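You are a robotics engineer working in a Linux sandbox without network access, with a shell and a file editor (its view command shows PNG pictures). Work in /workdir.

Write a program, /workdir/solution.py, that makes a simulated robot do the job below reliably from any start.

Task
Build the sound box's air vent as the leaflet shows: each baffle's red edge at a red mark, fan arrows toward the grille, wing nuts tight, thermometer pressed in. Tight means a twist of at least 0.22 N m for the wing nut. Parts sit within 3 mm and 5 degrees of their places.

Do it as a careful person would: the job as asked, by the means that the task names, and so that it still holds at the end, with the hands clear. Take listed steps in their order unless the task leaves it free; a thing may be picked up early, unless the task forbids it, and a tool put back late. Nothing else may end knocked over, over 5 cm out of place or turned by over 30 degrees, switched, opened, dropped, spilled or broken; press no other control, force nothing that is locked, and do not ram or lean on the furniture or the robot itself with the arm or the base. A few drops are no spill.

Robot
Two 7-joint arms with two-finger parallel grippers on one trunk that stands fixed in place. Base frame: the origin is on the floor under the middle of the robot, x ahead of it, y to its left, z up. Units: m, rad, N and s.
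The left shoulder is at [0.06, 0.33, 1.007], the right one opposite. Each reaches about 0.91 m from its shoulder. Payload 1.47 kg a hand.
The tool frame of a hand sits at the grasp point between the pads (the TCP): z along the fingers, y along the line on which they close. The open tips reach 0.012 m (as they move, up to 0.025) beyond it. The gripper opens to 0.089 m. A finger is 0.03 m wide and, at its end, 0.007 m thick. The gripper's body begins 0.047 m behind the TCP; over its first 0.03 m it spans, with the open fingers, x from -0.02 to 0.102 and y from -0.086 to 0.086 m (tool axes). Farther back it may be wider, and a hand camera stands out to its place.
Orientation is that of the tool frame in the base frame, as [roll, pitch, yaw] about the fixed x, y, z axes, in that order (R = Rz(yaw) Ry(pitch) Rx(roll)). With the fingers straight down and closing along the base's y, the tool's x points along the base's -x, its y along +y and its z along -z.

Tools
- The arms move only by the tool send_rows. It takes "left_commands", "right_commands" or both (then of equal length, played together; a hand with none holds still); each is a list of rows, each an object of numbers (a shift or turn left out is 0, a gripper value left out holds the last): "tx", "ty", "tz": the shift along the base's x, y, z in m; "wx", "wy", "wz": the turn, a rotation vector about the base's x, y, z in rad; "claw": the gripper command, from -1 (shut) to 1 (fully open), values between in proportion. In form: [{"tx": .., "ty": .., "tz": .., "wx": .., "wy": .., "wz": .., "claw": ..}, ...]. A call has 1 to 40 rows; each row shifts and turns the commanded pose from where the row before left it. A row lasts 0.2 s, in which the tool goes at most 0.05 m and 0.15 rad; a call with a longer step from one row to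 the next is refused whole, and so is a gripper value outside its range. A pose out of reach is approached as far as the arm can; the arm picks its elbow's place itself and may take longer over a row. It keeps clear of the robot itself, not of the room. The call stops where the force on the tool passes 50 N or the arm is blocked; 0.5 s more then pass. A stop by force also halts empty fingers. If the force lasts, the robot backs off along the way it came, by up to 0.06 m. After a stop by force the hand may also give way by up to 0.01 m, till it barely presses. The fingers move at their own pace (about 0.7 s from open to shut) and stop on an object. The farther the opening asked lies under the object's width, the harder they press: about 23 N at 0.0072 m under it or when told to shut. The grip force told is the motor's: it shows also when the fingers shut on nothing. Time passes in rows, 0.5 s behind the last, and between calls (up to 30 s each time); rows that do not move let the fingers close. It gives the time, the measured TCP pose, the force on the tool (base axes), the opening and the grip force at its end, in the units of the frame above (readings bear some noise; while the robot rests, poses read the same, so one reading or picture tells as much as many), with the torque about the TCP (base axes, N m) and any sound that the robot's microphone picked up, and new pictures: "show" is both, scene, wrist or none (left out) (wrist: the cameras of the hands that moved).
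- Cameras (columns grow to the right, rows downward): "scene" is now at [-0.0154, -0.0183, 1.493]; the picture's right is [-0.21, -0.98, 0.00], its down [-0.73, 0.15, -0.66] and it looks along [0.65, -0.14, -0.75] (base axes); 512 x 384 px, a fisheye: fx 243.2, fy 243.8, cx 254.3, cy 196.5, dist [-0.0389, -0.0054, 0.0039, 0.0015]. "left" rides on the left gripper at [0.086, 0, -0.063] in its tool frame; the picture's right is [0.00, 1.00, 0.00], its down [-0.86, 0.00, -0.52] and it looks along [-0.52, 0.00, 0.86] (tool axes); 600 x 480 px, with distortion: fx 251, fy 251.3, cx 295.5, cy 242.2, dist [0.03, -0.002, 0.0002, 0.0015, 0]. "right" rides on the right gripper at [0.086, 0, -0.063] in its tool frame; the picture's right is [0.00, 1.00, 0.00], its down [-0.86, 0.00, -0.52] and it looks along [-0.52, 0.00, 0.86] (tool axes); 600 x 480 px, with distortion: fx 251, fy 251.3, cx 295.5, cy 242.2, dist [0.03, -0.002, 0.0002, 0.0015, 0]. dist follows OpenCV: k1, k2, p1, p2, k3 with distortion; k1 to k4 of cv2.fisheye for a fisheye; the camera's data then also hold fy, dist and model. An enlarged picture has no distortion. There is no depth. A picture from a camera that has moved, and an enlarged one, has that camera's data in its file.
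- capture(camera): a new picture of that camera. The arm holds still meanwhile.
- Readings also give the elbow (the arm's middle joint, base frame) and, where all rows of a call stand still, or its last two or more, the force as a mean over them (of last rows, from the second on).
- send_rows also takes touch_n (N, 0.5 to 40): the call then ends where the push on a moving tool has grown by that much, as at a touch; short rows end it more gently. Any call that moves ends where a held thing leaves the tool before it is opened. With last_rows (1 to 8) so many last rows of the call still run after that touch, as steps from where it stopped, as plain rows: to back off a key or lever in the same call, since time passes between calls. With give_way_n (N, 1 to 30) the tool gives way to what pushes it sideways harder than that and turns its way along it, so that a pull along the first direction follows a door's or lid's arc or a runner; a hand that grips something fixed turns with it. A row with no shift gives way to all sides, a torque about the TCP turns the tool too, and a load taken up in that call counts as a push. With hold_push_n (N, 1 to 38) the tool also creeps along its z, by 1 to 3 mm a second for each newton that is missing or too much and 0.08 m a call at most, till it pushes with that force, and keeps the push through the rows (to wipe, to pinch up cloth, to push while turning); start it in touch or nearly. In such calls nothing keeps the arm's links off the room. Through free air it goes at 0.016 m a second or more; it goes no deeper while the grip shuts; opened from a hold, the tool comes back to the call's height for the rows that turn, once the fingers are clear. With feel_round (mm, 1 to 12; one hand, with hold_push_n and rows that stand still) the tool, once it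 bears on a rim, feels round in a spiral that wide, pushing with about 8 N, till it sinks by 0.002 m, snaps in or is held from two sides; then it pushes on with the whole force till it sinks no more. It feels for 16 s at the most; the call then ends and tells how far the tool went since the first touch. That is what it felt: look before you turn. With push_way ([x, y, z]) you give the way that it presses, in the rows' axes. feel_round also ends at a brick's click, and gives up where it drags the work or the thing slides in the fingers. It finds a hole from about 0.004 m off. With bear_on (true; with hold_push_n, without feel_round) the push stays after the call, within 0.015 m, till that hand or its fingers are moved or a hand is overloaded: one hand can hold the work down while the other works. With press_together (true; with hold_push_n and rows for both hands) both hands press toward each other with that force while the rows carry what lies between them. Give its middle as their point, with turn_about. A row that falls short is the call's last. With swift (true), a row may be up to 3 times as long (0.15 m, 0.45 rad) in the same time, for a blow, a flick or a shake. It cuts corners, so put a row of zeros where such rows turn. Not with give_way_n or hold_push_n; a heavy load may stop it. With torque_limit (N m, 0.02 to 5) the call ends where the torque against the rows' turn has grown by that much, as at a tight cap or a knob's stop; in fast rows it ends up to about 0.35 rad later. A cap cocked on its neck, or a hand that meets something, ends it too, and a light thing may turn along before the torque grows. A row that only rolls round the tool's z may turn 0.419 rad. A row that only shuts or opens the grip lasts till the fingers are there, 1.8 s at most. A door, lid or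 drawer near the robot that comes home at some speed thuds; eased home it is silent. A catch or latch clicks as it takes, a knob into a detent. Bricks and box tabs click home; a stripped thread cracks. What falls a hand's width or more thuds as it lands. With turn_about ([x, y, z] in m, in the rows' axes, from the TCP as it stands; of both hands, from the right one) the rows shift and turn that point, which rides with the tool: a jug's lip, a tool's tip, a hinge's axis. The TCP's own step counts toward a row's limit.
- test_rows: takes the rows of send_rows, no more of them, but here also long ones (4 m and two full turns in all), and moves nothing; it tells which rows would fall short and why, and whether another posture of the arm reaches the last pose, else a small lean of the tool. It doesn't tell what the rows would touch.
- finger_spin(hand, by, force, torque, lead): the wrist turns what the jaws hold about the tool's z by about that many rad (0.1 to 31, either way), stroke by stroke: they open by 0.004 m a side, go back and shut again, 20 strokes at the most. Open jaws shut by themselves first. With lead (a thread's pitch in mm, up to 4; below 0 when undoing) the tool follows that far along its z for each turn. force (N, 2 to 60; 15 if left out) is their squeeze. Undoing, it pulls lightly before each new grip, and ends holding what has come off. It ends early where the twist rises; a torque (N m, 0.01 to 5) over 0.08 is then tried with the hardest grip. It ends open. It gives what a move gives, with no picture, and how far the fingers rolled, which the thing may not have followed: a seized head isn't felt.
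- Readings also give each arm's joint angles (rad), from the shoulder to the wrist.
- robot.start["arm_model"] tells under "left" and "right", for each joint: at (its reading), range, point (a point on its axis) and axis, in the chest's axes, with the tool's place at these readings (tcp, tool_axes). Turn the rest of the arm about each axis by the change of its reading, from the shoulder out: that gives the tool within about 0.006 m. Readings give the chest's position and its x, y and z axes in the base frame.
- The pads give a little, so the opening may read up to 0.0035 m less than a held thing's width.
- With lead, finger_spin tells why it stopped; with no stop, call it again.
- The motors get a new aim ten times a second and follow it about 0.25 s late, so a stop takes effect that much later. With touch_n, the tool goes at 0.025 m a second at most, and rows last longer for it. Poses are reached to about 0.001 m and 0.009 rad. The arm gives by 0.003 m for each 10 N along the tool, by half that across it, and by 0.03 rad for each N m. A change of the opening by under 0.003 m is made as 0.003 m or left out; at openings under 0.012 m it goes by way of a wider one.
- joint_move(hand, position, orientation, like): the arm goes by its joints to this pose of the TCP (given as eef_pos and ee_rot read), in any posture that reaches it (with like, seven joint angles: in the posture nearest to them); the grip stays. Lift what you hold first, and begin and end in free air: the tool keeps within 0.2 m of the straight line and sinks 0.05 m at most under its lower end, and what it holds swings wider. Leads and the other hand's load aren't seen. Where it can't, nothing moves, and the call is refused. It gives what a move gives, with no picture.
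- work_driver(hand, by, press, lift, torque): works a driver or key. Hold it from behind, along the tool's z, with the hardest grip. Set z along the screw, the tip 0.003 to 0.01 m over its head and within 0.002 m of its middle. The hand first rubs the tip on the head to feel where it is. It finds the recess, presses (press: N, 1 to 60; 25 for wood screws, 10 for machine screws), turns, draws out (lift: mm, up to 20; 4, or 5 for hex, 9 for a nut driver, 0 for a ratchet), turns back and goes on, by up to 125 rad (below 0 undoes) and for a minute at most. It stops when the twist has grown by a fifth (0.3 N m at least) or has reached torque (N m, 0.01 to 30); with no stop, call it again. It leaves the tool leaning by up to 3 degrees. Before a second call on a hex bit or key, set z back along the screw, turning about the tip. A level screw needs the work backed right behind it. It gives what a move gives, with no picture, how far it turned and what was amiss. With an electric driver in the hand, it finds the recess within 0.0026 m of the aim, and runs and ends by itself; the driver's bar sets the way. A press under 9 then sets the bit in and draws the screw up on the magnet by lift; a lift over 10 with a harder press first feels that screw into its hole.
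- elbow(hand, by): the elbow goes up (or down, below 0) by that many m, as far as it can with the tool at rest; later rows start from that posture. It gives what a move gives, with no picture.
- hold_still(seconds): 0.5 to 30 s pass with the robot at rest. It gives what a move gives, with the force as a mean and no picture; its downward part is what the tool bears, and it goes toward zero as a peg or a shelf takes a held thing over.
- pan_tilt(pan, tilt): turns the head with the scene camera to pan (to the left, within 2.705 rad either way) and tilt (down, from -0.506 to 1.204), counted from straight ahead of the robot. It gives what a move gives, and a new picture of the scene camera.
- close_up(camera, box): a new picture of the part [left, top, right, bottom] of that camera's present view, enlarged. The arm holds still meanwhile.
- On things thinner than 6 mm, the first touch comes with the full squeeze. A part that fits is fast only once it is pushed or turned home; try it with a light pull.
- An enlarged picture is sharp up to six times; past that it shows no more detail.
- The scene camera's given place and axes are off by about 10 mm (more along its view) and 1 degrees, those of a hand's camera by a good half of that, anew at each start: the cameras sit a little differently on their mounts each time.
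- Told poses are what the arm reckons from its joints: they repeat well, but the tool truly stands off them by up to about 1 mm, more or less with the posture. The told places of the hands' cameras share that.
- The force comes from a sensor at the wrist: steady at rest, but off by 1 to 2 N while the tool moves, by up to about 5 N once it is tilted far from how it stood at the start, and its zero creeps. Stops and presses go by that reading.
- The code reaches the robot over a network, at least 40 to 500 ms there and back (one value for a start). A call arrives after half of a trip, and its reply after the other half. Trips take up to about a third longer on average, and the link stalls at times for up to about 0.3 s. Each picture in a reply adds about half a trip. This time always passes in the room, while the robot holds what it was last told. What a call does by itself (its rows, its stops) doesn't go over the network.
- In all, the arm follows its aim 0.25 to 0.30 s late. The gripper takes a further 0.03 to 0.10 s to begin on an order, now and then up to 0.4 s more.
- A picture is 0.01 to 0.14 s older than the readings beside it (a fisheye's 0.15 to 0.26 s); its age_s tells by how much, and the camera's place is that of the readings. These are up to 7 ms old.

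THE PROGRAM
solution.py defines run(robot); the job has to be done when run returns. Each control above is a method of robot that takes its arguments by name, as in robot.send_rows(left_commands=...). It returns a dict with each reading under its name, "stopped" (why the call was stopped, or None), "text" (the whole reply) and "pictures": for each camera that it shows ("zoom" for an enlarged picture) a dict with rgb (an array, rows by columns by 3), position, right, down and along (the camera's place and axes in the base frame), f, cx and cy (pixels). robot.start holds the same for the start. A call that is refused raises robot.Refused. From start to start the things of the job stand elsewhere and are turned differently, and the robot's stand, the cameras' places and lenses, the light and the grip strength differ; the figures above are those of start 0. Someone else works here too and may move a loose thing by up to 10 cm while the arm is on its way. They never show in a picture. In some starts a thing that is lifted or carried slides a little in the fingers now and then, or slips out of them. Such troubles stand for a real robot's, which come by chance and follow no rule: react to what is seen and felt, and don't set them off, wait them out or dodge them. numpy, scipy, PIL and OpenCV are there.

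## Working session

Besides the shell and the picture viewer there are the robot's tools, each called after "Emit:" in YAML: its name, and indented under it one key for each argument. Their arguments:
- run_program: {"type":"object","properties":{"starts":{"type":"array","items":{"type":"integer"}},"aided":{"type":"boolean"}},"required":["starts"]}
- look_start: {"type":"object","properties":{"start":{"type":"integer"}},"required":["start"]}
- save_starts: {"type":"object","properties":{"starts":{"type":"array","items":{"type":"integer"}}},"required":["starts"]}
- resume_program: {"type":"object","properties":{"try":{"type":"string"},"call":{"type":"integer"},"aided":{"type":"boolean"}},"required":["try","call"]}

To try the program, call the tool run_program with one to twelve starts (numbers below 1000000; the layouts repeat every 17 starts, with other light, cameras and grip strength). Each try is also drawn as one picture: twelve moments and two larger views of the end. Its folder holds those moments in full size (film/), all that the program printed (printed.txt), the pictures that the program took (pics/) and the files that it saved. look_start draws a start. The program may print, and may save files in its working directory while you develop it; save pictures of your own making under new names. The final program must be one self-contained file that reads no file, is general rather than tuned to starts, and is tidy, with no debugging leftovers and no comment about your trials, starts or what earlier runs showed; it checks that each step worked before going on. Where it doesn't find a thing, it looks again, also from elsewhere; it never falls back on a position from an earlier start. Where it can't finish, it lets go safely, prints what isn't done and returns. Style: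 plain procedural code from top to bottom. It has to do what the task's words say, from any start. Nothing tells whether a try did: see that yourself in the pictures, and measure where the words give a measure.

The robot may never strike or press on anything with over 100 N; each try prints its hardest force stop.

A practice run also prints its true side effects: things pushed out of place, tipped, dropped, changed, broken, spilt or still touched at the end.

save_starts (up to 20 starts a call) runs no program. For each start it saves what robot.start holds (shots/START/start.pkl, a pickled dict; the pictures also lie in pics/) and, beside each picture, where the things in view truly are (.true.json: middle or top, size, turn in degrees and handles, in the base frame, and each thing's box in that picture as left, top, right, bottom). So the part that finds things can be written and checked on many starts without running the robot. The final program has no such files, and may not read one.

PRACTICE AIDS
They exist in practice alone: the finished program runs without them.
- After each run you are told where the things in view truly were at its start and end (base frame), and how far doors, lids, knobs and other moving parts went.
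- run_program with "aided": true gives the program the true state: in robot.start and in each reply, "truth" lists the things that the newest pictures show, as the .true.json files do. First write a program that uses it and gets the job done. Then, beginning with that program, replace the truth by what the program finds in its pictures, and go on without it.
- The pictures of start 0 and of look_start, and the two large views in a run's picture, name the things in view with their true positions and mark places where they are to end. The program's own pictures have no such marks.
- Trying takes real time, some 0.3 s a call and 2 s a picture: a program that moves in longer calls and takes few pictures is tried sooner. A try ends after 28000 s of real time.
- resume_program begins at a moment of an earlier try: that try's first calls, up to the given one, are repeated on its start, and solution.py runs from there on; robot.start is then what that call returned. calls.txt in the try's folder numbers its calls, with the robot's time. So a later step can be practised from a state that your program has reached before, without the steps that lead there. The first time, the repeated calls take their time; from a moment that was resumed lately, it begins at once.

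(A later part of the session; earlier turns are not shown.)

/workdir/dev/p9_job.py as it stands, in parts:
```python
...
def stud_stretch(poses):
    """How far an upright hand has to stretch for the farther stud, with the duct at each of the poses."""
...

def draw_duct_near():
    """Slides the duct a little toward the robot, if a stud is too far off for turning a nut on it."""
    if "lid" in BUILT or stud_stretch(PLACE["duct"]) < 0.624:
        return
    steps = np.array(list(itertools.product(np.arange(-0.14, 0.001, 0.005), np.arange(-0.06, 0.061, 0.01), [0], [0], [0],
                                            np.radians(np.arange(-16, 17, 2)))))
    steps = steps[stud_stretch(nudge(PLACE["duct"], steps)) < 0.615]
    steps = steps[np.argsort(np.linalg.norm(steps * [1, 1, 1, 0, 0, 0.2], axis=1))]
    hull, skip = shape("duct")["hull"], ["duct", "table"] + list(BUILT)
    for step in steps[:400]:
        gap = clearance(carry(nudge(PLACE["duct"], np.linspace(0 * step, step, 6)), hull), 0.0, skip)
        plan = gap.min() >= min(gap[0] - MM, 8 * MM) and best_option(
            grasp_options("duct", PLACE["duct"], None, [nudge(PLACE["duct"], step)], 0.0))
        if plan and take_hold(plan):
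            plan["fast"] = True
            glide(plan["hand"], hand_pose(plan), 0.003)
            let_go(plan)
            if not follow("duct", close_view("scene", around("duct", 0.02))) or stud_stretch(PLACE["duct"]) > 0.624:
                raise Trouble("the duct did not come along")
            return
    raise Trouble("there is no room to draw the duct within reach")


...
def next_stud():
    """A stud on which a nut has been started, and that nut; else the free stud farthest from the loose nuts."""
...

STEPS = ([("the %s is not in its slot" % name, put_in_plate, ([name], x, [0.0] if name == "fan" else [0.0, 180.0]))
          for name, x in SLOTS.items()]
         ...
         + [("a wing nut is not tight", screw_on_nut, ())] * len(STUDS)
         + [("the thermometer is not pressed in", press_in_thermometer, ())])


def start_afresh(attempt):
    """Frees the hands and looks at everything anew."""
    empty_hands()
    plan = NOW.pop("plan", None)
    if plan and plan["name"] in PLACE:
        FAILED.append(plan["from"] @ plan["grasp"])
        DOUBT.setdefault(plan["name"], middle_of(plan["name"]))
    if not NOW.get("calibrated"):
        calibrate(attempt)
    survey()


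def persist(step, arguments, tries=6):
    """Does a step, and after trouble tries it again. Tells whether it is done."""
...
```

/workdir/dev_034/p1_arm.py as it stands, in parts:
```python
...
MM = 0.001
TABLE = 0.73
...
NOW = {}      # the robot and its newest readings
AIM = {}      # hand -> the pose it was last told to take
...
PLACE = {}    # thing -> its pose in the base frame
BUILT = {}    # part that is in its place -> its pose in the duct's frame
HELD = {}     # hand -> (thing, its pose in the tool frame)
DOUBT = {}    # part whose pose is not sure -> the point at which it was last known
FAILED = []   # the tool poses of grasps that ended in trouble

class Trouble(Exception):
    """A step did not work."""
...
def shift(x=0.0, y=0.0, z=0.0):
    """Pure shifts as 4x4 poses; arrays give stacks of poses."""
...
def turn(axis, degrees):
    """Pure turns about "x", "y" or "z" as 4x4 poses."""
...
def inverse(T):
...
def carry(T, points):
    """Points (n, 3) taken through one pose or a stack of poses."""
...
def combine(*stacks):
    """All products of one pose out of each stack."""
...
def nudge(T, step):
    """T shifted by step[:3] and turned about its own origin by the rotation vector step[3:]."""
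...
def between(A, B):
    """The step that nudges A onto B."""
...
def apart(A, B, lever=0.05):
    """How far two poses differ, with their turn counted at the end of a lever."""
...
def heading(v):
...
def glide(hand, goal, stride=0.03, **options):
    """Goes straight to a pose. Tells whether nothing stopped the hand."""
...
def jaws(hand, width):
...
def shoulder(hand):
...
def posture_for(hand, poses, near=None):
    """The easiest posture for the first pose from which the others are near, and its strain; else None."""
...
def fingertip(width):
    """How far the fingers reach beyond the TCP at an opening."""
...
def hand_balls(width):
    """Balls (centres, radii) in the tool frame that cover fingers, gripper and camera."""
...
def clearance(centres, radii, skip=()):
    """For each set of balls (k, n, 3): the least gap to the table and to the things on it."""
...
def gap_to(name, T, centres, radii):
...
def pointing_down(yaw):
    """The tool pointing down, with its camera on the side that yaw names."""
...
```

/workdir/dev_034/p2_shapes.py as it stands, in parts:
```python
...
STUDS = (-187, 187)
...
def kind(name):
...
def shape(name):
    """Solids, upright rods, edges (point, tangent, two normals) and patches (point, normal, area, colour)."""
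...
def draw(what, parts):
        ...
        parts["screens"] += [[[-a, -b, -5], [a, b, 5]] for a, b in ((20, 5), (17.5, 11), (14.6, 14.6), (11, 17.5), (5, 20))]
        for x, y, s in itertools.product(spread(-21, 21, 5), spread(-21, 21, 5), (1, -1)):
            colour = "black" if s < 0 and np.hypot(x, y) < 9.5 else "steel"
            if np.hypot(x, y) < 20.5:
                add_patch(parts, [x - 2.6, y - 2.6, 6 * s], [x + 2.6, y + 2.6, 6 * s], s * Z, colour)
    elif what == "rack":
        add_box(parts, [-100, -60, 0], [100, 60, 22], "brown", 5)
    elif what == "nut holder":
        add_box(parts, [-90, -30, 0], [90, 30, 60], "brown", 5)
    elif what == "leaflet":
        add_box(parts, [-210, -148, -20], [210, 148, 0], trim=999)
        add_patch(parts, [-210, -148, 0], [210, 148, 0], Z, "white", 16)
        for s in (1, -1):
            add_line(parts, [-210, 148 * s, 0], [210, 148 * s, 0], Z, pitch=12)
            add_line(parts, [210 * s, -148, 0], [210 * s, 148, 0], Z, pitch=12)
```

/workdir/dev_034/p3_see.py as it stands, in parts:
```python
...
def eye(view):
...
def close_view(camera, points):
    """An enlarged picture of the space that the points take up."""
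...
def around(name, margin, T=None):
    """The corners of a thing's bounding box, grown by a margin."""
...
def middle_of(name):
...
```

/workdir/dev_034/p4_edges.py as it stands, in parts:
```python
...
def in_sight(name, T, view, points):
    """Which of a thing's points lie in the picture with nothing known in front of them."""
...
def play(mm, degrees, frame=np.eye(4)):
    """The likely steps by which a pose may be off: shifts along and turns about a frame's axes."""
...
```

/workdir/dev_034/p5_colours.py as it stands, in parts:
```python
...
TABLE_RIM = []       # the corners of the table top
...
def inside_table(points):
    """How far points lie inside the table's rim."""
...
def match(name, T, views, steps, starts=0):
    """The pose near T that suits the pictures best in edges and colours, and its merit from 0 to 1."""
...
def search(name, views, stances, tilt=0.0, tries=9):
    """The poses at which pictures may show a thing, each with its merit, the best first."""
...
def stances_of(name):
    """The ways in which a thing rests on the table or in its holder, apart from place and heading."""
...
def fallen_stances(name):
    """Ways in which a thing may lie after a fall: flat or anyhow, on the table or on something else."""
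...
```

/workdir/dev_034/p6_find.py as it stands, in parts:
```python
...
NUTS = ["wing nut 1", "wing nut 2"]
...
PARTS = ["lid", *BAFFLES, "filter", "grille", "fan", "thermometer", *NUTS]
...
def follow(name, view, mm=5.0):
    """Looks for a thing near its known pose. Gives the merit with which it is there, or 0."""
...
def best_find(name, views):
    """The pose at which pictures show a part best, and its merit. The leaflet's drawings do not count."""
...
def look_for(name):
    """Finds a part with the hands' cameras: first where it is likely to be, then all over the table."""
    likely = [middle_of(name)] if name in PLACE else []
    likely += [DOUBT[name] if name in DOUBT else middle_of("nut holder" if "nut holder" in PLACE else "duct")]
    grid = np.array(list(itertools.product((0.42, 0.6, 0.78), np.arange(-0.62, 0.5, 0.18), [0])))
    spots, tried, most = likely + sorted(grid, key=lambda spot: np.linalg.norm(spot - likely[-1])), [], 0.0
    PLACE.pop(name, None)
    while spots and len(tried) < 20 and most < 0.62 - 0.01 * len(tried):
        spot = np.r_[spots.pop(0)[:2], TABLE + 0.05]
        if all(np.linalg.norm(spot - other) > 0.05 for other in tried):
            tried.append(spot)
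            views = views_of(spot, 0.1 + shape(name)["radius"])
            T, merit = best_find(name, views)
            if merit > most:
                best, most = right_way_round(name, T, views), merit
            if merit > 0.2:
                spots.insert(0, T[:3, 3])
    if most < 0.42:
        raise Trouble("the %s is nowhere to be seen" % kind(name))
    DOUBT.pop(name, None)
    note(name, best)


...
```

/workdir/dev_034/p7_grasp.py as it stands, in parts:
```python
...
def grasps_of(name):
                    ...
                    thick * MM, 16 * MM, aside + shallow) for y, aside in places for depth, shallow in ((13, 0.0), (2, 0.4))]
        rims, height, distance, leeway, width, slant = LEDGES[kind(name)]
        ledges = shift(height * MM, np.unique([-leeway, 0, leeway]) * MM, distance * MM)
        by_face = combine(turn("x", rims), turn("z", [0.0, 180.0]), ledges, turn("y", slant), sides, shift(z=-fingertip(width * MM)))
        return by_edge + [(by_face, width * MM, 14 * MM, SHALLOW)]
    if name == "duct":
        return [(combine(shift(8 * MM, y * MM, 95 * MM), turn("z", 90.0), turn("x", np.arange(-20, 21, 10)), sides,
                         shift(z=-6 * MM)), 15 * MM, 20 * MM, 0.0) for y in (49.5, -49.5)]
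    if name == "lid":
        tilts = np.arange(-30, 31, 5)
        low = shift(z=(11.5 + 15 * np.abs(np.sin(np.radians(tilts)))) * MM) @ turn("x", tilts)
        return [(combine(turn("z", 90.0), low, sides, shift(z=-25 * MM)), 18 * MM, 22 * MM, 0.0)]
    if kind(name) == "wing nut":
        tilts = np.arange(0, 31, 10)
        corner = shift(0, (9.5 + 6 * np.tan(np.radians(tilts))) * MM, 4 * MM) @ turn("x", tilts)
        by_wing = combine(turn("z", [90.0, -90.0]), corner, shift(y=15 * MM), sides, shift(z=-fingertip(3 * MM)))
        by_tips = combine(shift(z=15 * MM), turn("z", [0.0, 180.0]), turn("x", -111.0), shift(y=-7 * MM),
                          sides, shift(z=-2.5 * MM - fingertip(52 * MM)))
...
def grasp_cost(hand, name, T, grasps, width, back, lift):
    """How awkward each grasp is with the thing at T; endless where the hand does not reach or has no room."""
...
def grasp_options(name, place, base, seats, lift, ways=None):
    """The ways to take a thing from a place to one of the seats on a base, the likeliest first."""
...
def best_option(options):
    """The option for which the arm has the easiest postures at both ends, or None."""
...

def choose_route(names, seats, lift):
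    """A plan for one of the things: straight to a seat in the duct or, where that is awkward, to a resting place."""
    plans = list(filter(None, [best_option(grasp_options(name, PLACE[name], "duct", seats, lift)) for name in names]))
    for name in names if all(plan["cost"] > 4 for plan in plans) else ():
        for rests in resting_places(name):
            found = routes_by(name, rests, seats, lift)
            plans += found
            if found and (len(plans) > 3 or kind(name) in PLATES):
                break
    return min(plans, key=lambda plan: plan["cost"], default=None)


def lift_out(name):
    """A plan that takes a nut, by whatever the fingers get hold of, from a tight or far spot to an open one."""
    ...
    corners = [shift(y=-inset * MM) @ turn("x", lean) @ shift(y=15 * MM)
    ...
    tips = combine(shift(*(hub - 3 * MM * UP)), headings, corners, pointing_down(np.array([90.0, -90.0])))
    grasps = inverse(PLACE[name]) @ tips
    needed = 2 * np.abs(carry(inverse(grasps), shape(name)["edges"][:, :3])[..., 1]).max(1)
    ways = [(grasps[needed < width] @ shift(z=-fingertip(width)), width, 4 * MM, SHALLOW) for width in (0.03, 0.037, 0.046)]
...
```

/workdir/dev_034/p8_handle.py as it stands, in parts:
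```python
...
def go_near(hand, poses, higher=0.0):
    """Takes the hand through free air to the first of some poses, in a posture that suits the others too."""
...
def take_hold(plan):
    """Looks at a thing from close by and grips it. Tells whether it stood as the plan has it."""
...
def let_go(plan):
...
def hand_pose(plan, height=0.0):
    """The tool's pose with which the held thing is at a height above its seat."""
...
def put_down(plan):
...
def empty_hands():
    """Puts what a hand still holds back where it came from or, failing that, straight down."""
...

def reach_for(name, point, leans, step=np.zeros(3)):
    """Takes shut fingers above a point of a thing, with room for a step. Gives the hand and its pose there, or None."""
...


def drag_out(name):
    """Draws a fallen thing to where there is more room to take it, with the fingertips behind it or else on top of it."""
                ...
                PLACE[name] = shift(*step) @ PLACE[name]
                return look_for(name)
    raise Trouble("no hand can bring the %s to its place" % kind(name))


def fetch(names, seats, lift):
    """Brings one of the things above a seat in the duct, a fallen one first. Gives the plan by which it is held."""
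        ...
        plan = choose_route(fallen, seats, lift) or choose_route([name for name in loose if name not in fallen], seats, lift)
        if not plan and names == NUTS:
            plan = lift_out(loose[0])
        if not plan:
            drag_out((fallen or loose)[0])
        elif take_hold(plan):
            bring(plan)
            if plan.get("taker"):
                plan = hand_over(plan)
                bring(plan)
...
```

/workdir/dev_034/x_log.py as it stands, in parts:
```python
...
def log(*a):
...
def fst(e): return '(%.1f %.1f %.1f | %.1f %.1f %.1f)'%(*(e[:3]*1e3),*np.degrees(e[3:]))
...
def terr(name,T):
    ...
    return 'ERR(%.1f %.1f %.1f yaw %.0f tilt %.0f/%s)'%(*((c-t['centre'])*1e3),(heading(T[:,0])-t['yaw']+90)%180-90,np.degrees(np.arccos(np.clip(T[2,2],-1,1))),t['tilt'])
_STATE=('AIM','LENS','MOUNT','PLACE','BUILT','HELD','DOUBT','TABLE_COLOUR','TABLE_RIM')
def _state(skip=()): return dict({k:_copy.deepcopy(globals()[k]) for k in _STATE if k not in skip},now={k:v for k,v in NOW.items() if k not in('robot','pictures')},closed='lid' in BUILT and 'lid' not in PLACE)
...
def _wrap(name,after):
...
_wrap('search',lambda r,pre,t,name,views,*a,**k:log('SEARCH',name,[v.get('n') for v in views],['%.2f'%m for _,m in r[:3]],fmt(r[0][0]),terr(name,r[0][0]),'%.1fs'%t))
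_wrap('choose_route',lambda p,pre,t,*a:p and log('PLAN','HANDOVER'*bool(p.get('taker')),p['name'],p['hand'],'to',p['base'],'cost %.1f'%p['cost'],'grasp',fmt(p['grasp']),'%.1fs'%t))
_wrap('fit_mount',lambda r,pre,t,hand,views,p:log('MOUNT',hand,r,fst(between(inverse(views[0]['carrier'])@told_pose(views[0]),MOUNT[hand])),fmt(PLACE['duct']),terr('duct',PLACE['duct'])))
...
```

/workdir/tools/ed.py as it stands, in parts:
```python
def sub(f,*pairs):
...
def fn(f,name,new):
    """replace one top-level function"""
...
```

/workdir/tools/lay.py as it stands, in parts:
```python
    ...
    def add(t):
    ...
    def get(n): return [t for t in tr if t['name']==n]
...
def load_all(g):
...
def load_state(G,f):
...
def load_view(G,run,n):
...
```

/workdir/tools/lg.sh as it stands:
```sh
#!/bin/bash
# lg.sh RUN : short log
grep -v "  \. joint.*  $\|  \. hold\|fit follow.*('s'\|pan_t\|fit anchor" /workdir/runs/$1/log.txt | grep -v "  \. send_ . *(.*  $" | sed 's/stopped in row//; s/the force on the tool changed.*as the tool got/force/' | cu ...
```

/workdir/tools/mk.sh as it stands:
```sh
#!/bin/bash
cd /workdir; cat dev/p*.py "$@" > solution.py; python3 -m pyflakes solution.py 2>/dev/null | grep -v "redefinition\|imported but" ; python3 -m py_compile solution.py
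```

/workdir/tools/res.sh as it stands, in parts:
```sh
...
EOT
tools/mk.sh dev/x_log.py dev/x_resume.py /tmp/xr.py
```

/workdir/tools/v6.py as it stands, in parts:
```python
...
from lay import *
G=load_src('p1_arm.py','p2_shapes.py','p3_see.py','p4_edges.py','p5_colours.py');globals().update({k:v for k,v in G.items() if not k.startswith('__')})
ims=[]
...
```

```bash
cd /workdir && tools/lg.sh 030_start5 170 | awk -F'[[ ]' '$2>=330 && $2<=470' | grep -v "  \. " | head -40; grep "SEARCH wing" runs/018_start43/log.txt | cut -c1-170 | head -8
```

```text
[333 661] fit follow wing nut 1 [('r', 333)] share 0.91 d (0.3 -0.2 0.0 | 0.0 -0.0 0.3) ERR(0.1 -0.0 0.1 yaw 0 tilt 0/0)
[337 670] TROUBLE the wing nut slipped out of the fingers
[352 684] SEARCH filter [352] ['0.60', '0.60', '0.60'] (580.6 -274.0 779.7 | 0.0 -0.1 -93.1) ERR(2.6 -1.0 -1.3 yaw -0 tilt 0/0) 2.2s
[352 684] SEARCH thermometer [352] ['0.56', '0.56', '0.42'] (858.0 -363.4 751.3 | 72.7 -0.0 -69.0) ERR(1.4 3.8 -0.5 yaw 10 tilt 73/73) 1.6s
[352 684] SEARCH filter [352] ['0.60', '0.60', '0.60'] (580.6 -274.0 779.7 | 0.0 -0.1 -93.1) ERR(2.6 -1.0 -1.3 yaw -0 tilt 0/0) 2.1s
[352 684] SEARCH thermometer [352] ['0.56', '0.56', '0.42'] (858.0 -363.4 751.3 | 72.7 -0.0 -69.0) ERR(1.4 3.8 -0.5 yaw 10 tilt 73/73) 1.8s
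[365 732] SEARCH wing nut 1 [358, 362, 365] ['0.88', '0.88', '0.40'] (714.7 -308.7 789.3 | -0.0 0.0 -6.9) ERR(-0.3 0.3 -0.2 yaw 0 tilt 0/0) 3.8s
[365 732] PLAN  wing nut 1 right to duct cost 0.9 grasp (24.5 0.0 28.2 | 180.0 0.0 0.0) 0.4s
[371 744] fit follow wing nut 1 [('r', 371)] share 0.90 d (0.0 -0.1 0.0 | 0.0 -0.0 -0.1) ERR(-0.3 0.2 -0.2 yaw 0 tilt 0/0)
[379 759] RESULT holds 1 ERR(0.2 0.7 -0.3 yaw -0 tilt 0/0)
[379 759] TROUBLE the right hand does not reach
[379 759] PLAN  wing nut 1 right to duct cost 0.8 grasp (24.5 -0.0 28.2 | 180.0 0.0 180.0) 0.2s
[385 768] fit follow wing nut 1 [('r', 385)] share 0.35 d (0.0 13.0 -0.4 | -0.5 -0.2 1.8) ERR(221.0 -146.7 234.7 yaw 17 tilt 0/0)
[385 768] FOLLOW wing nut 1 False
[385 768] TROUBLE the wing nut is not where it was
[400 782] SEARCH filter [400] ['0.60', '0.60', '0.60'] (580.4 -273.8 780.0 | -0.0 0.1 86.9) ERR(2.4 -0.8 -1.0 yaw -0 tilt 0/0) 2.3s
[400 782] SEARCH thermometer [400] ['0.63', '0.56', '0.56'] (858.3 -364.1 751.3 | 72.7 0.0 -75.1) ERR(2.7 0.0 -0.5 yaw 4 tilt 73/73) 1.6s
[400 782] SEARCH filter [400] ['0.60', '0.60', '0.60'] (580.4 -273.8 780.0 | 0.0 -0.1 -93.2) ERR(2.4 -0.8 -1.0 yaw -0 tilt 0/0) 2.0s
[400 782] SEARCH thermometer [400] ['0.63', '0.56', '0.56'] (858.3 -364.1 751.3 | 72.7 0.0 -75.1) ERR(2.7 0.0 -0.5 yaw 4 tilt 73/73) 1.6s
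[412 831] SEARCH wing nut 1 [406, 409, 412] ['0.86', '0.86', '0.86'] (714.7 -184.4 848.9 | -0.0 0.1 -137.2) ERR(-0.3 0.6 -0.6 yaw -0 tilt 0/0) 3.2s
[412 831] PLAN  wing nut 1 right to duct cost 0.6 grasp (24.5 -0.0 28.2 | 180.0 0.0 180.0) 0.2s
[418 843] fit follow wing nut 1 [('r', 418)] share 0.87 d (0.2 -0.2 0.0 | 0.0 -0.0 -0.3) ERR(-0.1 0.4 -0.6 yaw -0 tilt 0/0)
[426 856] RESULT holds 2 ERR(0.4 0.7 -1.0 yaw -0 tilt 0/0)
[430 862] RESULT dropped 2
[442 876] SEARCH wing nut 1 [436, 439, 442] ['0.84', '0.84', '0.84'] (541.8 -206.2 729.3 | 0.0 0.1 -148.5) ERR(-0.2 0.8 -0.2 yaw 0 tilt 0/0) 3.5s
[442 876] PLAN  wing nut 1 right to duct cost 0.8 grasp (-24.5 0.0 28.2 | 180.0 0.0 0.0) 0.3s
[449 891] fit follow wing nut 1 [('r', 449)] share 0.88 d (0.3 -0.1 0.0 | -0.0 0.0 -0.6) ERR(0.1 0.7 -0.2 yaw -0 tilt 0/0)
[458 908] RESULT holds 3 ERR(0.0 0.5 -0.7 yaw 0 tilt 0/0)
[462 914] RESULT dropped 3
[68 135] SEARCH wing nut 1 [62, 65, 68] ['0.89', '0.89', '0.88'] (747.5 -301.8 787.7 | 0.0 -0.0 177.6) ERR(-0.5 0.2 -1.8 yaw -0 tilt 0/0) 9.6s
[81 154] SEARCH wing nut 2 [74, 78, 81] ['0.84', '0.84', '0.51'] (749.8 -246.9 788.2 | -0.1 0.0 -2.5) ERR(-1.1 0.2 -1.3 yaw -1 tilt 0/0) 4.6s
[369 646] SEARCH wing nut 1 [363, 366, 369] ['0.89', '0.89', '0.89'] (747.8 -303.1 787.9 | -0.0 0.0 -2.6) ERR(-0.2 -1.1 -1.6 yaw 0 tilt 0/0) 4.0s
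[487 835] SEARCH wing nut 2 [481, 484, 487] ['0.97', '0.97', '0.39'] (750.6 -247.3 787.9 | 0.0 0.0 -174.8) ERR(-0.4 0.7 -1.6 yaw 0 tilt 0/0) 4.4s
```

```bash
cd /workdir && cat > tools/relook.py <<'EOT'
"""relook.py GLOB [MAX] [kind]: redo the logged close searches with the present code"""
import sys,time,glob,re;sys.path.insert(0,'tools')
from lay import *
G=load_all(globals());N={'wing nut':('wing nut',.0095),'thermometer':('dial thermometer',-.033),'fan':('fan',0),'grille':('green grille',0),'filter':('dust filter',0),'baffle':('baffle board',0),'lid':('duct lid',.0165)}
A=sys.argv+[99,''][len(sys.argv)-2:]
for d in sorted(glob.glob('runs/'+A[1])):
    done=set();out=[]
    for l in open(d+'/log.txt'):
        m=re.search(r'SEARCH ([a-z 0-9]+?) \[(\d+), (\d+), (\d+)\] \[.(....)',l)
        if m and A[3] in m[1] and m.group(2) not in done and len(done)<int(A[2]):
            done.add(m.group(2));V=[];L=[];name=m.group(1);tn,z=N[kind(name)]
            for n in m.groups()[1:4]: V.append(load_view(G,d[5:],int(n)));L+=[x for x in NOW.get('truth') or [] if x['name']==tn]
            T,me=best_find(name,V);c=carry(T,np.array([[0,0,z]]))[0]
            x=min(L,key=lambda x:np.linalg.norm(c-x['centre']),default=None)
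            out.append('%s%s:%s>%.2f(%s %s)'%(name[0],m.group(2),m.group(5),me,'%.0fmm %.0f/%.0f'%(1e3*np.linalg.norm(c-x['centre']),np.degrees(np.arccos(min(T[2,2],1))),x['tilt']) if x else '-','+'.join('%.0f'%(100*in_sight(name,T,v,shape(name)['edges'][:,:3]).mean()) for v in V)))
    print(d[5:],*out,flush=True)
EOT
export OMP_NUM_THREADS=1; (python3 tools/relook.py '03[23]*' > /tmp/r1.txt; python3 tools/relook.py '020*' >> /tmp/r1.txt) & python3 tools/relook.py '029_start56' 14 > /tmp/r2.txt; wait; cat /tmp/r1.txt /tmp/r2.txt
```

```text
032_start60 w582:0.54>0.71(1mm 100/99 85+91+89) w620:0.88>0.88(1mm 0/0 78+78+78)
033_start56 w488:0.24>0.59(1mm 127/126 85+86+78) w501:0.46>0.60(1mm 118/126 93+86+77) w539:0.18>0.18(70mm 0/138 0+56+57) w551:0.28>0.28(68mm 0/138 0+62+20) w563:0.58>0.58(128mm 0/138 0+42+0) w576:0.37>0.37(127mm 0/138 0+45+43)
020_start43 w363:0.25>0.67(2mm 112/112 70+87+84) w375:0.32>0.70(1mm 112/112 71+87+89) w388:0.19>0.51(2mm 112/112 83+62+54)
029_start56 w60:0.83>0.82(1mm 0/0 87+91+87) w73:0.85>0.84(1mm 0/0 87+91+87) w488:0.30>0.55(1mm 127/126 84+86+78) w500:0.40>0.57(1mm 120/126 91+86+77) w512:0.10>0.54(4mm 127/126 0+22+43) w524:0.39>0.35(107mm 0/126 0+46+46) w537:0.14>0.31(214mm 75/126 0+5+100) w550:0.14>0.40(182mm 77/126 16+23+11) w563:0.08>0.46(215mm 39/126 0+0+100) w575:0.06>0.37(81mm 8/126 11+11+11) w589:0.04>0.34(146mm 89/126 28+24+0) w603:0.00>0.32(145mm 6/126 23+26+21) w615:0.00>0.16(217mm 0/126 67+0+0) w627:0.03>0.31(210mm 11/126 21+20+20)
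```

```bash
cd /workdir && cat tools/ed.py; python3 - <<'EOT'
import sys;sys.path.insert(0,'tools')
from ed import *
fn('p6_find.py','best_find','''def credit(name, T, views):
    """How far a find is believed: not if it is under the table or drawn on the leaflet, by half if one picture alone shows it."""
    hull = carry(T, shape(name)["hull"])
    if hull[:, 2].min() < TABLE - 6 * MM or ("leaflet" in PLACE and gap_to("leaflet", PLACE["leaflet"], hull[None], 0.01)[0] < 0):
        return 0.0
    return 1.0 if sum(in_sight(name, T, view, shape(name)["edges"][:, :3]).mean() > 0.25 for view in views) > 1 else 0.5


def best_find(name, views):
    """The pose at which pictures show a part best, and its merit."""
    best, most = np.eye(4), 0.0
    for stances, tilt, tries, lead in ((stances_of(name), 0.0, 9, 1.0), (fallen_stances(name), 12.0, 15, 1.15)):
        needed = lead * most
        for T, merit in search(name, views, stances, tilt, tries) if most < 0.7 else ():
            merit *= credit(name, T, views)
            if merit > max(most, needed):
                best, most = T, merit
    if 0.2 < most < 0.7:
        T, merit = match(name, best, views, play(3, 12), 30)
        if merit * credit(name, T, views) > 1.15 * most:
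            return T, merit * credit(name, T, views)
    return best, most
''')
sub('p6_find.py','''            if merit > 0.2:
                spots.insert(0, T[:3, 3])
''','''            if merit > 0.2:
                spots.insert(0, T[:3, 3])
            if len(tried) == 4 and most < 0.5 and name in DOUBT and make_room(DOUBT[name]):
                return look_for(name)
''')
sub('p7_grasp.py','''    if name == "lid":
        tilts''','''    if name == "nut holder":
        return [(combine(shift(np.array([-0.065, 0.065]), 0, 0.048), turn("z", 90.0), turn("x", np.arange(-40, 41, 10)), sides,
                         shift(z=-12 * MM)), 60 * MM, 16 * MM, 0.0)]
    if name == "lid":
        tilts''')
sub('p7_grasp.py','''    grasps = inverse(PLACE[name]) @ tips
''','''    points, radii = hand_balls(0.014)
    grasps = inverse(PLACE[name]) @ tips[clearance(carry(tips @ shift(z=-fingertip(0.014)), points), radii, [name]) > 0]
''')
sub('p2_shapes.py','''[90, 30, 60], "brown", 5)
''','''[90, 30, 60], "brown", 5)
        parts["solids"] += [[[x - 2, -2, 60], [x + 2, 2, 65]] for x in (-60, -5, 5, 60)]
''')
sub('p8_handle.py','''def reach_for(''','''def riders_on(name):
    """The parts that go along when a thing is slid."""
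    edge = shape(name)["hull"].max(0)[:2]
    return [part for part in PARTS if part in PLACE and np.all(np.abs(carry(inverse(PLACE[name]), middle_of(part)[None])[0, :2]) < edge)]


def slide(name, goals):
    """Slides the duct or the nut holder to the first of some poses to which the way is free. Tells whether there was one."""
    riders, start = riders_on(name), PLACE[name]
    for goal in goals:
        way = nudge(PLACE[name], np.linspace(0, between(PLACE[name], goal), 8))
        gap = clearance(carry(way, shape(name)["hull"]), 0.0, [name, "table"] + riders)
        plan = gap.min() >= min(gap[0] - MM, 8 * MM) and best_option(grasp_options(name, PLACE[name], None, [goal], 0.0))
        if plan and take_hold(plan):
            plan["fast"] = True
            glide(plan["hand"], hand_pose(plan), 0.003)
            let_go(plan)
            PLACE.update({part: PLACE[name] @ inverse(start) @ PLACE[part] for part in riders})
            return True
    return False


def make_room(point):
    """Slides the nut holder aside if it may hem in a part that fell at a point. Tells whether it did."""
    name = "nut holder"
    if name not in PLACE or name in HOME or gap_to(name, PLACE[name], np.r_[point[:2], TABLE][None, None], 0.07)[0] > 0:
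        return False
    home = PLACE[name]
    steps = carry(turn("z", np.arange(0, 360, 15)), np.outer([0.04, 0.08, 0.12, 0.16], [1, 0, 0])).reshape(-1, 3)
    goals = shift(*steps.T) @ home
    hulls = carry(goals, shape(name)["hull"])
    room = np.minimum(clearance(hulls, 0.02, [name, "table"] + riders_on(name)), inside_table(hulls).min(1))
    order = np.argsort(-room - 0.2 * np.linalg.norm(steps, axis=1))
    if slide(name, goals[order[room[order] > -0.012]]):
        HOME[name] = home
    return name in HOME


def reach_for(''')
sub('p8_handle.py','''        if not plan:
            drag_out((fallen or loose)[0])
''','''        if not plan:
            name = (fallen or loose)[0]
            if not make_room(middle_of(name)):
                drag_out(name)
            look_for(name)
''','''                return look_for(name)
    raise Trouble("no hand can''','''                return
    raise Trouble("no hand can''','''            plan = lift_out(loose[0])''','''            plan = lift_out((fallen or loose)[0])''')
fn('p9_job.py','draw_duct_near','''def draw_duct_near():
    """Slides the duct a little toward the robot, if a stud is too far off for turning a nut on it."""
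    if "lid" in BUILT or stud_stretch(PLACE["duct"]) < 0.624:
        return
    steps = np.array(list(itertools.product(np.arange(-0.14, 0.001, 0.005), np.arange(-0.06, 0.061, 0.01), [0], [0], [0],
                                            np.radians(np.arange(-16, 17, 2)))))
    goals = nudge(PLACE["duct"], steps[np.argsort(np.linalg.norm(steps * [1, 1, 1, 0, 0, 0.2], axis=1))])
    if not slide("duct", goals[stud_stretch(goals) < 0.615][:400]):
        raise Trouble("there is no room to draw the duct within reach")
    if not follow("duct", close_view("scene", around("duct", 0.02))) or stud_stretch(PLACE["duct"]) > 0.624:
        raise Trouble("the duct did not come along")
''')
sub('p9_job.py','''STEPS = (''','''def tidy_up():
    """Slides back what was moved aside."""
    for name, home in HOME.items():
        if name not in PLACE or not slide(name, [home]):
            raise Trouble("the %s does not go back" % name)


STEPS = (''','''press_in_thermometer, ())])''','''press_in_thermometer, ()),
            ("the nut holder may be out of its place", tidy_up, ())])''')
sub('p1_arm.py','''FAILED = [] ''','''HOME = {}     # thing that was moved aside -> the pose to which it goes back
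FAILED = [] ''')
sub('x_log.py',"'DOUBT',","'DOUBT','HOME',")
EOT
cat > tools/nutplan.py <<'EOT'
"""nutplan.py N LAYOUT... : plans for random fallen nuts around the holder (states of fake.py)"""
import sys,time;sys.path.insert(0,'tools')
from lay import *
G=load_all(globals())
for f in ('park','jaws','go_near','glide','send'): G[f]=lambda *a,**k:None
o=G['reach_for'];L=[]
def rf(n,p,l,s):
    r=o(n,p,l,s)
    if r[0]: L.append('push%.0f(back %.0f, tilt %.0f)'%(np.linalg.norm(s)*1e3,np.linalg.norm((p-middle_of(n))[:2])*1e3,np.degrees(np.arccos(-r[1][2,2]))));AIM[r[0]]=r[1]
    return r
def th(p): HELD[p['hand']]=(p['name'],inverse(p['grasp']));return True
def lg(p): HELD.clear();L.append('ROOM%s'%np.round((p['seat']-p['from'])[:2,3],2));PLACE[p['name']]=p['seat']
G.update(reach_for=rf,take_hold=th,let_go=lg)
for s in sys.argv[2:]:
  rng=np.random.default_rng(int(s))
  for k in range(int(sys.argv[1])):
    load_state(G,f'/tmp/st_{s}_9.pkl');HOME.clear()
    n=[b for b in NUTS if b not in BUILT][0];x,_=next_stud();H0=PLACE['nut holder'];home=H0@shift(np.sign((inverse(H0)@PLACE['duct'])[0,3])*.035)
    while 1:
        p=home[:2,3]+rng.normal(size=2)*.04
        T=shift(*p,TABLE+.0085)@turn('z',rng.uniform(0,360))@turn('x',112.);H=carry(T,shape(n)['hull']);H[:,2]=TABLE+.0045
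        if clearance(H[None],0.,['table',n])[0]>-.002: break
    PLACE[n]=T;L.clear();t=time.time();FAILED.clear();pickle.dump(dict(PLACE=PLACE,BUILT=BUILT,TABLE_RIM=TABLE_RIM,now=NOW,closed=True),open(f'/tmp/nut_{s}_{k}.pkl','wb'))
    try:
        for _ in range(5):
            pl=choose_route([n],shift(x*MM,0,.12)@turn('z',np.arange(0,360,30)),.03)
            if pl: L.append('PLAN %s %.1f'%(pl['hand'],pl['cost']));break
            pl=lift_out(n)
            if pl: L.append('LIFT %s%.0f'%(pl['hand'][0],np.degrees(np.arccos(min(1,-(pl['from']@pl['grasp'])[2,2])))));break
            if not make_room(middle_of(n)): drag_out(n)
    except Trouble as e: L.append('FAIL')
    print(s,k,p.round(2),(1e3*(p-H0[:2,3])).round(),*L,'%.0fs'%(time.time()-t),flush=True)
EOT
export OMP_NUM_THREADS=1; python3 tools/nutplan.py 6 0 1 2 3 4 > /tmp/r1.txt 2>&1 & python3 tools/nutplan.py 6 5 6 7 9 14 > /tmp/r2.txt 2>&1; wait; cat /tmp/r1.txt /tmp/r2.txt
```

```text
def sub(f,*pairs):
    s=open('/workdir/dev/'+f).read()
    for a,b in zip(pairs[::2],pairs[1::2]):
        assert s.count(a)==1,(f,a,s.count(a)); s=s.replace(a,b)
    open('/workdir/dev/'+f,'w').write(s)
def fn(f,name,new):
    """replace one top-level function"""
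    s=open('/workdir/dev/'+f).read();a=s.index('def '+name+'(');b=s.find('\n\n\n',a);b=len(s) if b<0 else b+3
    open('/workdir/dev/'+f,'w').write(s[:a]+(new.strip('\n')+'\n\n\n' if new else '')+s[b:])
0 0 [ 0.7  -0.43] [-86.  26.] PLAN right 8.6 1s
0 1 [ 0.84 -0.45] [61.  8.] FAIL 7s
0 2 [ 0.85 -0.48] [ 66. -16.] LIFT r28 1s
0 3 [ 0.84 -0.39] [61. 66.] FAIL 8s
0 4 [ 0.86 -0.37] [79. 87.] FAIL 8s
0 5 [ 0.74 -0.41] [-45.  50.] LIFT r7 1s
1 0 [ 0.6  -0.38] [-36.  24.] LIFT r0 1s
1 1 [ 0.52 -0.44] [-113.  -41.] PLAN right 7.7 1s
1 2 [ 0.56 -0.36] [-71.  45.] LIFT r7 1s
1 3 [ 0.57 -0.37] [-64.  30.] LIFT r7 1s
1 4 [ 0.58 -0.33] [-53.  70.] ROOM[ 0.08 -0.14] LIFT r7 1s
1 5 [ 0.54 -0.37] [-95.  29.] LIFT r7 1s
2 0 [ 0.69 -0.4 ] [42. 25.] PLAN right 8.3 1s
2 1 [ 0.72 -0.38] [74. 49.] LIFT r7 1s
2 2 [ 0.67 -0.3 ] [ 30. 133.] LIFT r7 1s
2 3 [ 0.61 -0.33] [-35. 102.] LIFT r7 1s
2 4 [ 0.61 -0.33] [-32. 104.] LIFT r0 1s
2 5 [ 0.69 -0.45] [ 48. -21.] LIFT r7 1s
3 0 [ 0.67 -0.54] [ 78. -67.] LIFT r7 1s
3 1 [ 0.51 -0.45] [-84.  26.] LIFT r7 1s
3 2 [ 0.73 -0.43] [129.  44.] LIFT r7 1s
3 3 [ 0.66 -0.42] [58. 57.] LIFT r7 1s
3 4 [ 0.48 -0.4 ] [-117.   76.] PLAN right 7.8 1s
3 5 [ 0.53 -0.43] [-70.  46.] PLAN right 8.4 1s
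4 0 [ 0.73 -0.37] [ 89. -42.] LIFT r7 1s
4 1 [ 0.7  -0.36] [ 59. -38.] LIFT r7 1s
4 2 [ 0.72 -0.31] [82. 15.] LIFT r7 1s
4 3 [ 0.7  -0.31] [54. 21.] LIFT r7 1s
4 4 [ 0.6  -0.24] [-40.  84.] ROOM[ 0.03 -0.12] FAIL 25s
4 5 [ 0.59 -0.21] [-51. 117.] ROOM[ 0.03 -0.12] push170(back 0, tilt 45) PLAN left 7.8 10s
5 0 [ 0.78 -0.27] [67. 46.] LIFT r14 1s
5 1 [ 0.68 -0.22] [-36.  99.] ROOM[ 0.04 -0.15] LIFT r21 1s
5 2 [ 0.66 -0.28] [-50.  36.] LIFT r14 0s
5 3 [ 0.67 -0.23] [-43.  82.] ROOM[ 0.04 -0.15] LIFT r7 1s
5 4 [ 0.67 -0.25] [-45.  64.] LIFT r14 0s
5 5 [ 0.75 -0.25] [36. 69.] ROOM[-0.03 -0.03] LIFT r14 1s
6 0 [ 0.76 -0.24] [54. 87.] ROOM[ 0.   -0.16] LIFT r21 1s
6 1 [ 0.64 -0.36] [-61. -34.] LIFT r7 0s
6 2 [ 0.77 -0.29] [73. 29.] LIFT r14 1s
6 3 [ 0.75 -0.3 ] [44. 25.] LIFT r7 0s
6 4 [ 0.64 -0.35] [-57. -26.] LIFT r14 1s
6 5 [ 0.76 -0.34] [ 61. -15.] LIFT r14 1s
7 0 [ 0.55 -0.45] [-39.  17.] LIFT r0 1s
7 1 [ 0.53 -0.45] [-65.  16.] LIFT r0 1s
7 2 [ 0.54 -0.43] [-53.  38.] LIFT r0 1s
7 3 [ 0.53 -0.4 ] [-66.  69.] LIFT r14 3s
7 4 [ 0.56 -0.35] [-29. 115.] ROOM[0.16 0.  ] LIFT r28 1s
7 5 [ 0.63 -0.39] [32. 81.] LIFT r7 0s
9 0 [ 0.72 -0.29] [-31.  21.] ROOM[ 0.02 -0.03] LIFT r14 1s
9 1 [ 0.84 -0.27] [97. 43.] LIFT r28 0s
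9 2 [ 0.84 -0.28] [90. 30.] LIFT r28 0s
9 3 [ 0.82 -0.25] [75. 56.] LIFT r21 0s
9 4 [ 0.83 -0.24] [77. 72.] LIFT r14 0s
9 5 [ 0.81 -0.37] [ 62. -60.] LIFT r21 1s
14 0 [ 0.66 -0.27] [-32. 141.] LIFT r28 1s
14 1 [ 0.71 -0.27] [ 18. 144.] LIFT r7 1s
14 2 [ 0.76 -0.39] [68. 23.] LIFT r14 1s
14 3 [ 0.63 -0.42] [-58.  -7.] LIFT r7 1s
14 4 [ 0.74 -0.39] [52. 20.] LIFT r7 1s
14 5 [ 0.63 -0.35] [-52.  56.] LIFT r14 1s
```

```bash
cd /workdir && python3 - <<'EOT'
import sys;sys.path.insert(0,'tools')
from ed import *
s=open('dev/p7_grasp.py').read();a=s.index('def lift_out(');lo=s[a:];s=s[:a];s=s.replace('def choose_route(',lo+'def choose_route(');open('dev/p7_grasp.py','w').write(s)
sub('p7_grasp.py','''    return min(plans, key=lambda plan: plan["cost"], default=None)''','''    if not plans and set(names) & set(NUTS):
        return lift_out(names[0])
    return min(plans, key=lambda plan: plan["cost"], default=None)''')
sub('p8_handle.py','''        if not plan and names == NUTS:
            plan = lift_out((fallen or loose)[0])
''','')
fn('p9_job.py','tidy_up','''def tidy_up():
    """Slides back what was moved aside."""
    for name in list(HOME):
        if name not in PLACE or not slide(name, [HOME[name]]):
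            raise Trouble("the %s does not go back" % name)
        del HOME[name]
''')
sub('p9_job.py','''                start_afresh(attempt)
''','''                start_afresh(attempt)
            else:
                tidy_up()
''')
EOT
sed -i "s/if pl: L.append('PLAN %s %.1f'%(pl\['hand'\],pl\['cost'\]));break/if pl: L.append(('LIFT' if pl.get('anyhow') else 'PLAN')+' %.0f'%np.degrees(np.arccos(min(1,-(pl['from']@pl['grasp'])[2,2]))));break/; /pl=lift_out/d; /if pl: L.append('LIFT %s/d" tools/nutplan.py; python3 tools/top.py /tmp/nut_0_1.pkl; python3 - <<'EOT'
import sys,time;sys.path.insert(0,'tools')
from lay import *
G=load_all(globals());load_state(G,'/tmp/nut_0_1.pkl')
name='nut holder';home=PLACE[name]
print(len(grasp_options(name,home,None,[home],0.)))
steps = carry(turn("z", np.arange(0, 360, 15)), np.outer([0.04, 0.08, 0.12, 0.16], [1, 0, 0])).reshape(-1, 3)
goals = shift(*steps.T) @ home
hulls = carry(goals, shape(name)["hull"])
room = np.minimum(clearance(hulls, 0.02, [name, "table"] + riders_on(name)), inside_table(hulls).min(1))
for s,g,r in zip(steps,goals,room):
    if r>-.012:
        way = nudge(PLACE[name], np.linspace(0, between(PLACE[name], g), 8))
        gap = clearance(carry(way, shape(name)["hull"]), 0.0, [name, "table"])
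        print(s.round(2),r.round(3),gap.min().round(3),len(grasp_options(name,home,None,[g],0.)))
EOT
```

```text
0
[0.12 0.   0.  ] 0.006 0.002 0
[0.16 0.   0.  ] 0.044 -0.0 0
[0.12 0.03 0.  ] -0.003 0.001 0
[0.15 0.04 0.  ] 0.007 -0.0 0
[0.   0.04 0.  ] -0.004 0.009 0
[0.   0.08 0.  ] -0.011 0.009 0
[-0.03  0.03  0.  ] -0.007 0.009 0
[-0.03  0.02  0.  ] 0.001 0.009 0
[-0.04  0.01  0.  ] 0.01 0.009 0
[-0.08  0.02  0.  ] -0.003 0.009 0
[-0.04  0.    0.  ] 0.02 0.009 0
[-0.08  0.    0.  ] 0.005 0.009 0
[-0.04 -0.01  0.  ] 0.022 0.009 0
[-0.08 -0.02  0.  ] 0.008 0.009 0
[-0.03 -0.02  0.  ] 0.018 0.009 0
[-0.07 -0.04  0.  ] -0.008 0.009 0
[-0.03 -0.03  0.  ] 0.01 0.009 0
[-0.02 -0.03  0.  ] -0.001 0.008 0
[-0.01 -0.04  0.  ] -0.011 0.007 0
[-0.02 -0.08  0.  ] -0.009 0.007 0
[-0.03 -0.12  0.  ] -0.005 0.009 0
[-0.04 -0.15  0.  ] -0.008 0.009 0
[-0.   -0.12  0.  ] 0.013 0.001 0
[-0.   -0.16  0.  ] 0.034 0.001 0
[ 0.03 -0.12  0.  ] 0.004 0.0 0
[ 0.04 -0.15  0.  ] 0.039 0.002 0
[ 0.08 -0.14  0.  ] 0.026 0.001 0
[ 0.11 -0.11  0.  ] 0.025 0.001 0
[ 0.1  -0.06  0.  ] 0.002 0.001 0
[ 0.14 -0.08  0.  ] 0.039 -0.001 0
[ 0.12 -0.03  0.  ] 0.008 0.001 0
[ 0.15 -0.04  0.  ] 0.047 -0.001 0
```

View /workdir/pics/m.png

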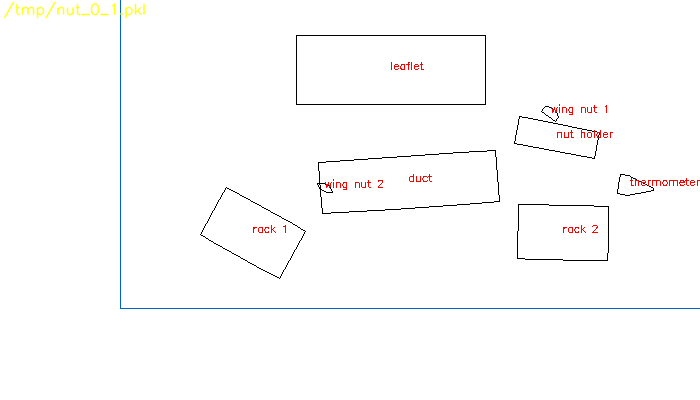

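```bash
cd /workdir && cat > dev/x_nut.py <<'EOT'

def _drop(plan,spot,rng,leans=(50,70),sd=.03):
    hand,name=plan['hand'],plan['name'];g=inverse(HELD[hand][1])
    for _ in range(400):
        p=spot+[*rng.normal(size=2)*sd,0]
        if name in NUTS and gap_to('nut holder',PLACE['nut holder'],np.r_[p[:2],TABLE+.03][None,None],0.)[0]<-.012 and rng.random()<.8: continue
        T=turn('z',heading(p-shoulder(hand))+rng.uniform(-40,40))@turn('y',-rng.uniform(*leans))@pointing_down(rng.uniform(-60,60))@inverse(g);T[:3,3]=p
        if clearance(carry(T,shape(name)['hull'])[None],0.)[0]>.008 and np.isfinite(grasp_cost(hand,name,T,g[None],plan['width']+.03,0.,.01)[0]) and posture_for(hand,[T@g]): break
    else: raise Trouble('no drop pose')
    go_near(hand,[T@g]);HELD.pop(hand);jaws(hand,plan['width']+.03);glide(hand,AIM[hand]@shift(z=-.05));DOUBT[name]=PLACE.pop(name)[:3,3];NOW.pop('plan');log('RESULT dropped',name,p.round(3))
def _get():
    x=min(STUDS,key=lambda x:(PLACE['duct']@shift(x*MM))[1,3])
    return fetch([NOW['_nut']],shift(x*MM,0,.12)@turn('z',np.arange(0,360,30)),.03)
def _cycle(k):
    plan=_get();close_view(plan['hand'],around(plan['name'],.03));log('RESULT holds',k,terr(plan['name'],PLACE[plan['name']]))
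    if k==4 or HOME:
        put_down(dict(plan,seat=shift(-plan['seat'][0,3]*.35,0,-.006)@plan['seat']));tidy_up()
        if k==4: return
        plan=_get()
    H=PLACE['nut holder']
    _drop(plan,(H@shift(np.sign((inverse(H)@PLACE['duct'])[0,3])*.045,0,.085))[:3,3],np.random.default_rng([k,int(PLACE['duct'][0,3]*1e3)]))
def _safe(k):
    if not persist(_cycle,(k,),4):
        log('RESULT lost',k);empty_hands()
        n=NOW['_nut'];BUILT[n]=np.eye(4);PLACE.pop(n,0);DOUBT.pop(n,0)
        if all(n in BUILT for n in NUTS): return False
        NOW['_nut']=[n for n in NUTS if n not in BUILT][0]
        persist(_cycle,(k,),2)
    return True
STEPS[:]=[STEPS[7]];_sb=stand_back
def stand_back():
    NOW['_nut']=min(NUTS,key=lambda n:apart(PLACE[n],PLACE['duct'],0))
    for k in range(5):
        pickle.dump(_state(),open('cycle%d_%d.pkl'%(k,NOW['_n']),'wb'))
        if not _safe(k): break
    _sb()
EOT
sed -i 's/STEPS\[:\]=\[STEPS\[7\]\]/STEPS[:]=STEPS[:3]+[STEPS[7]]/' dev/x_nut.py
cat >> dev/x_log.py <<'EOT'
_wrap('slide',lambda r,pre,t,name,g:log('SLIDE',name,r,fst(between(pre[name],PLACE[name]))))
_wrap('drag_out',lambda r,pre,t,name:log('DRAG',name,fst(between(pre[name],PLACE[name]))))
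EOT
sed -i "s/'HANDOVER'\*bool(p.get('taker'))/'HANDOVER'*bool(p.get('taker'))+'LIFTOUT'*bool(p.get('anyhow'))/" dev/x_log.py; tools/mk.sh dev/x_log.py dev/x_nut.py
```

```text
(no output)
```

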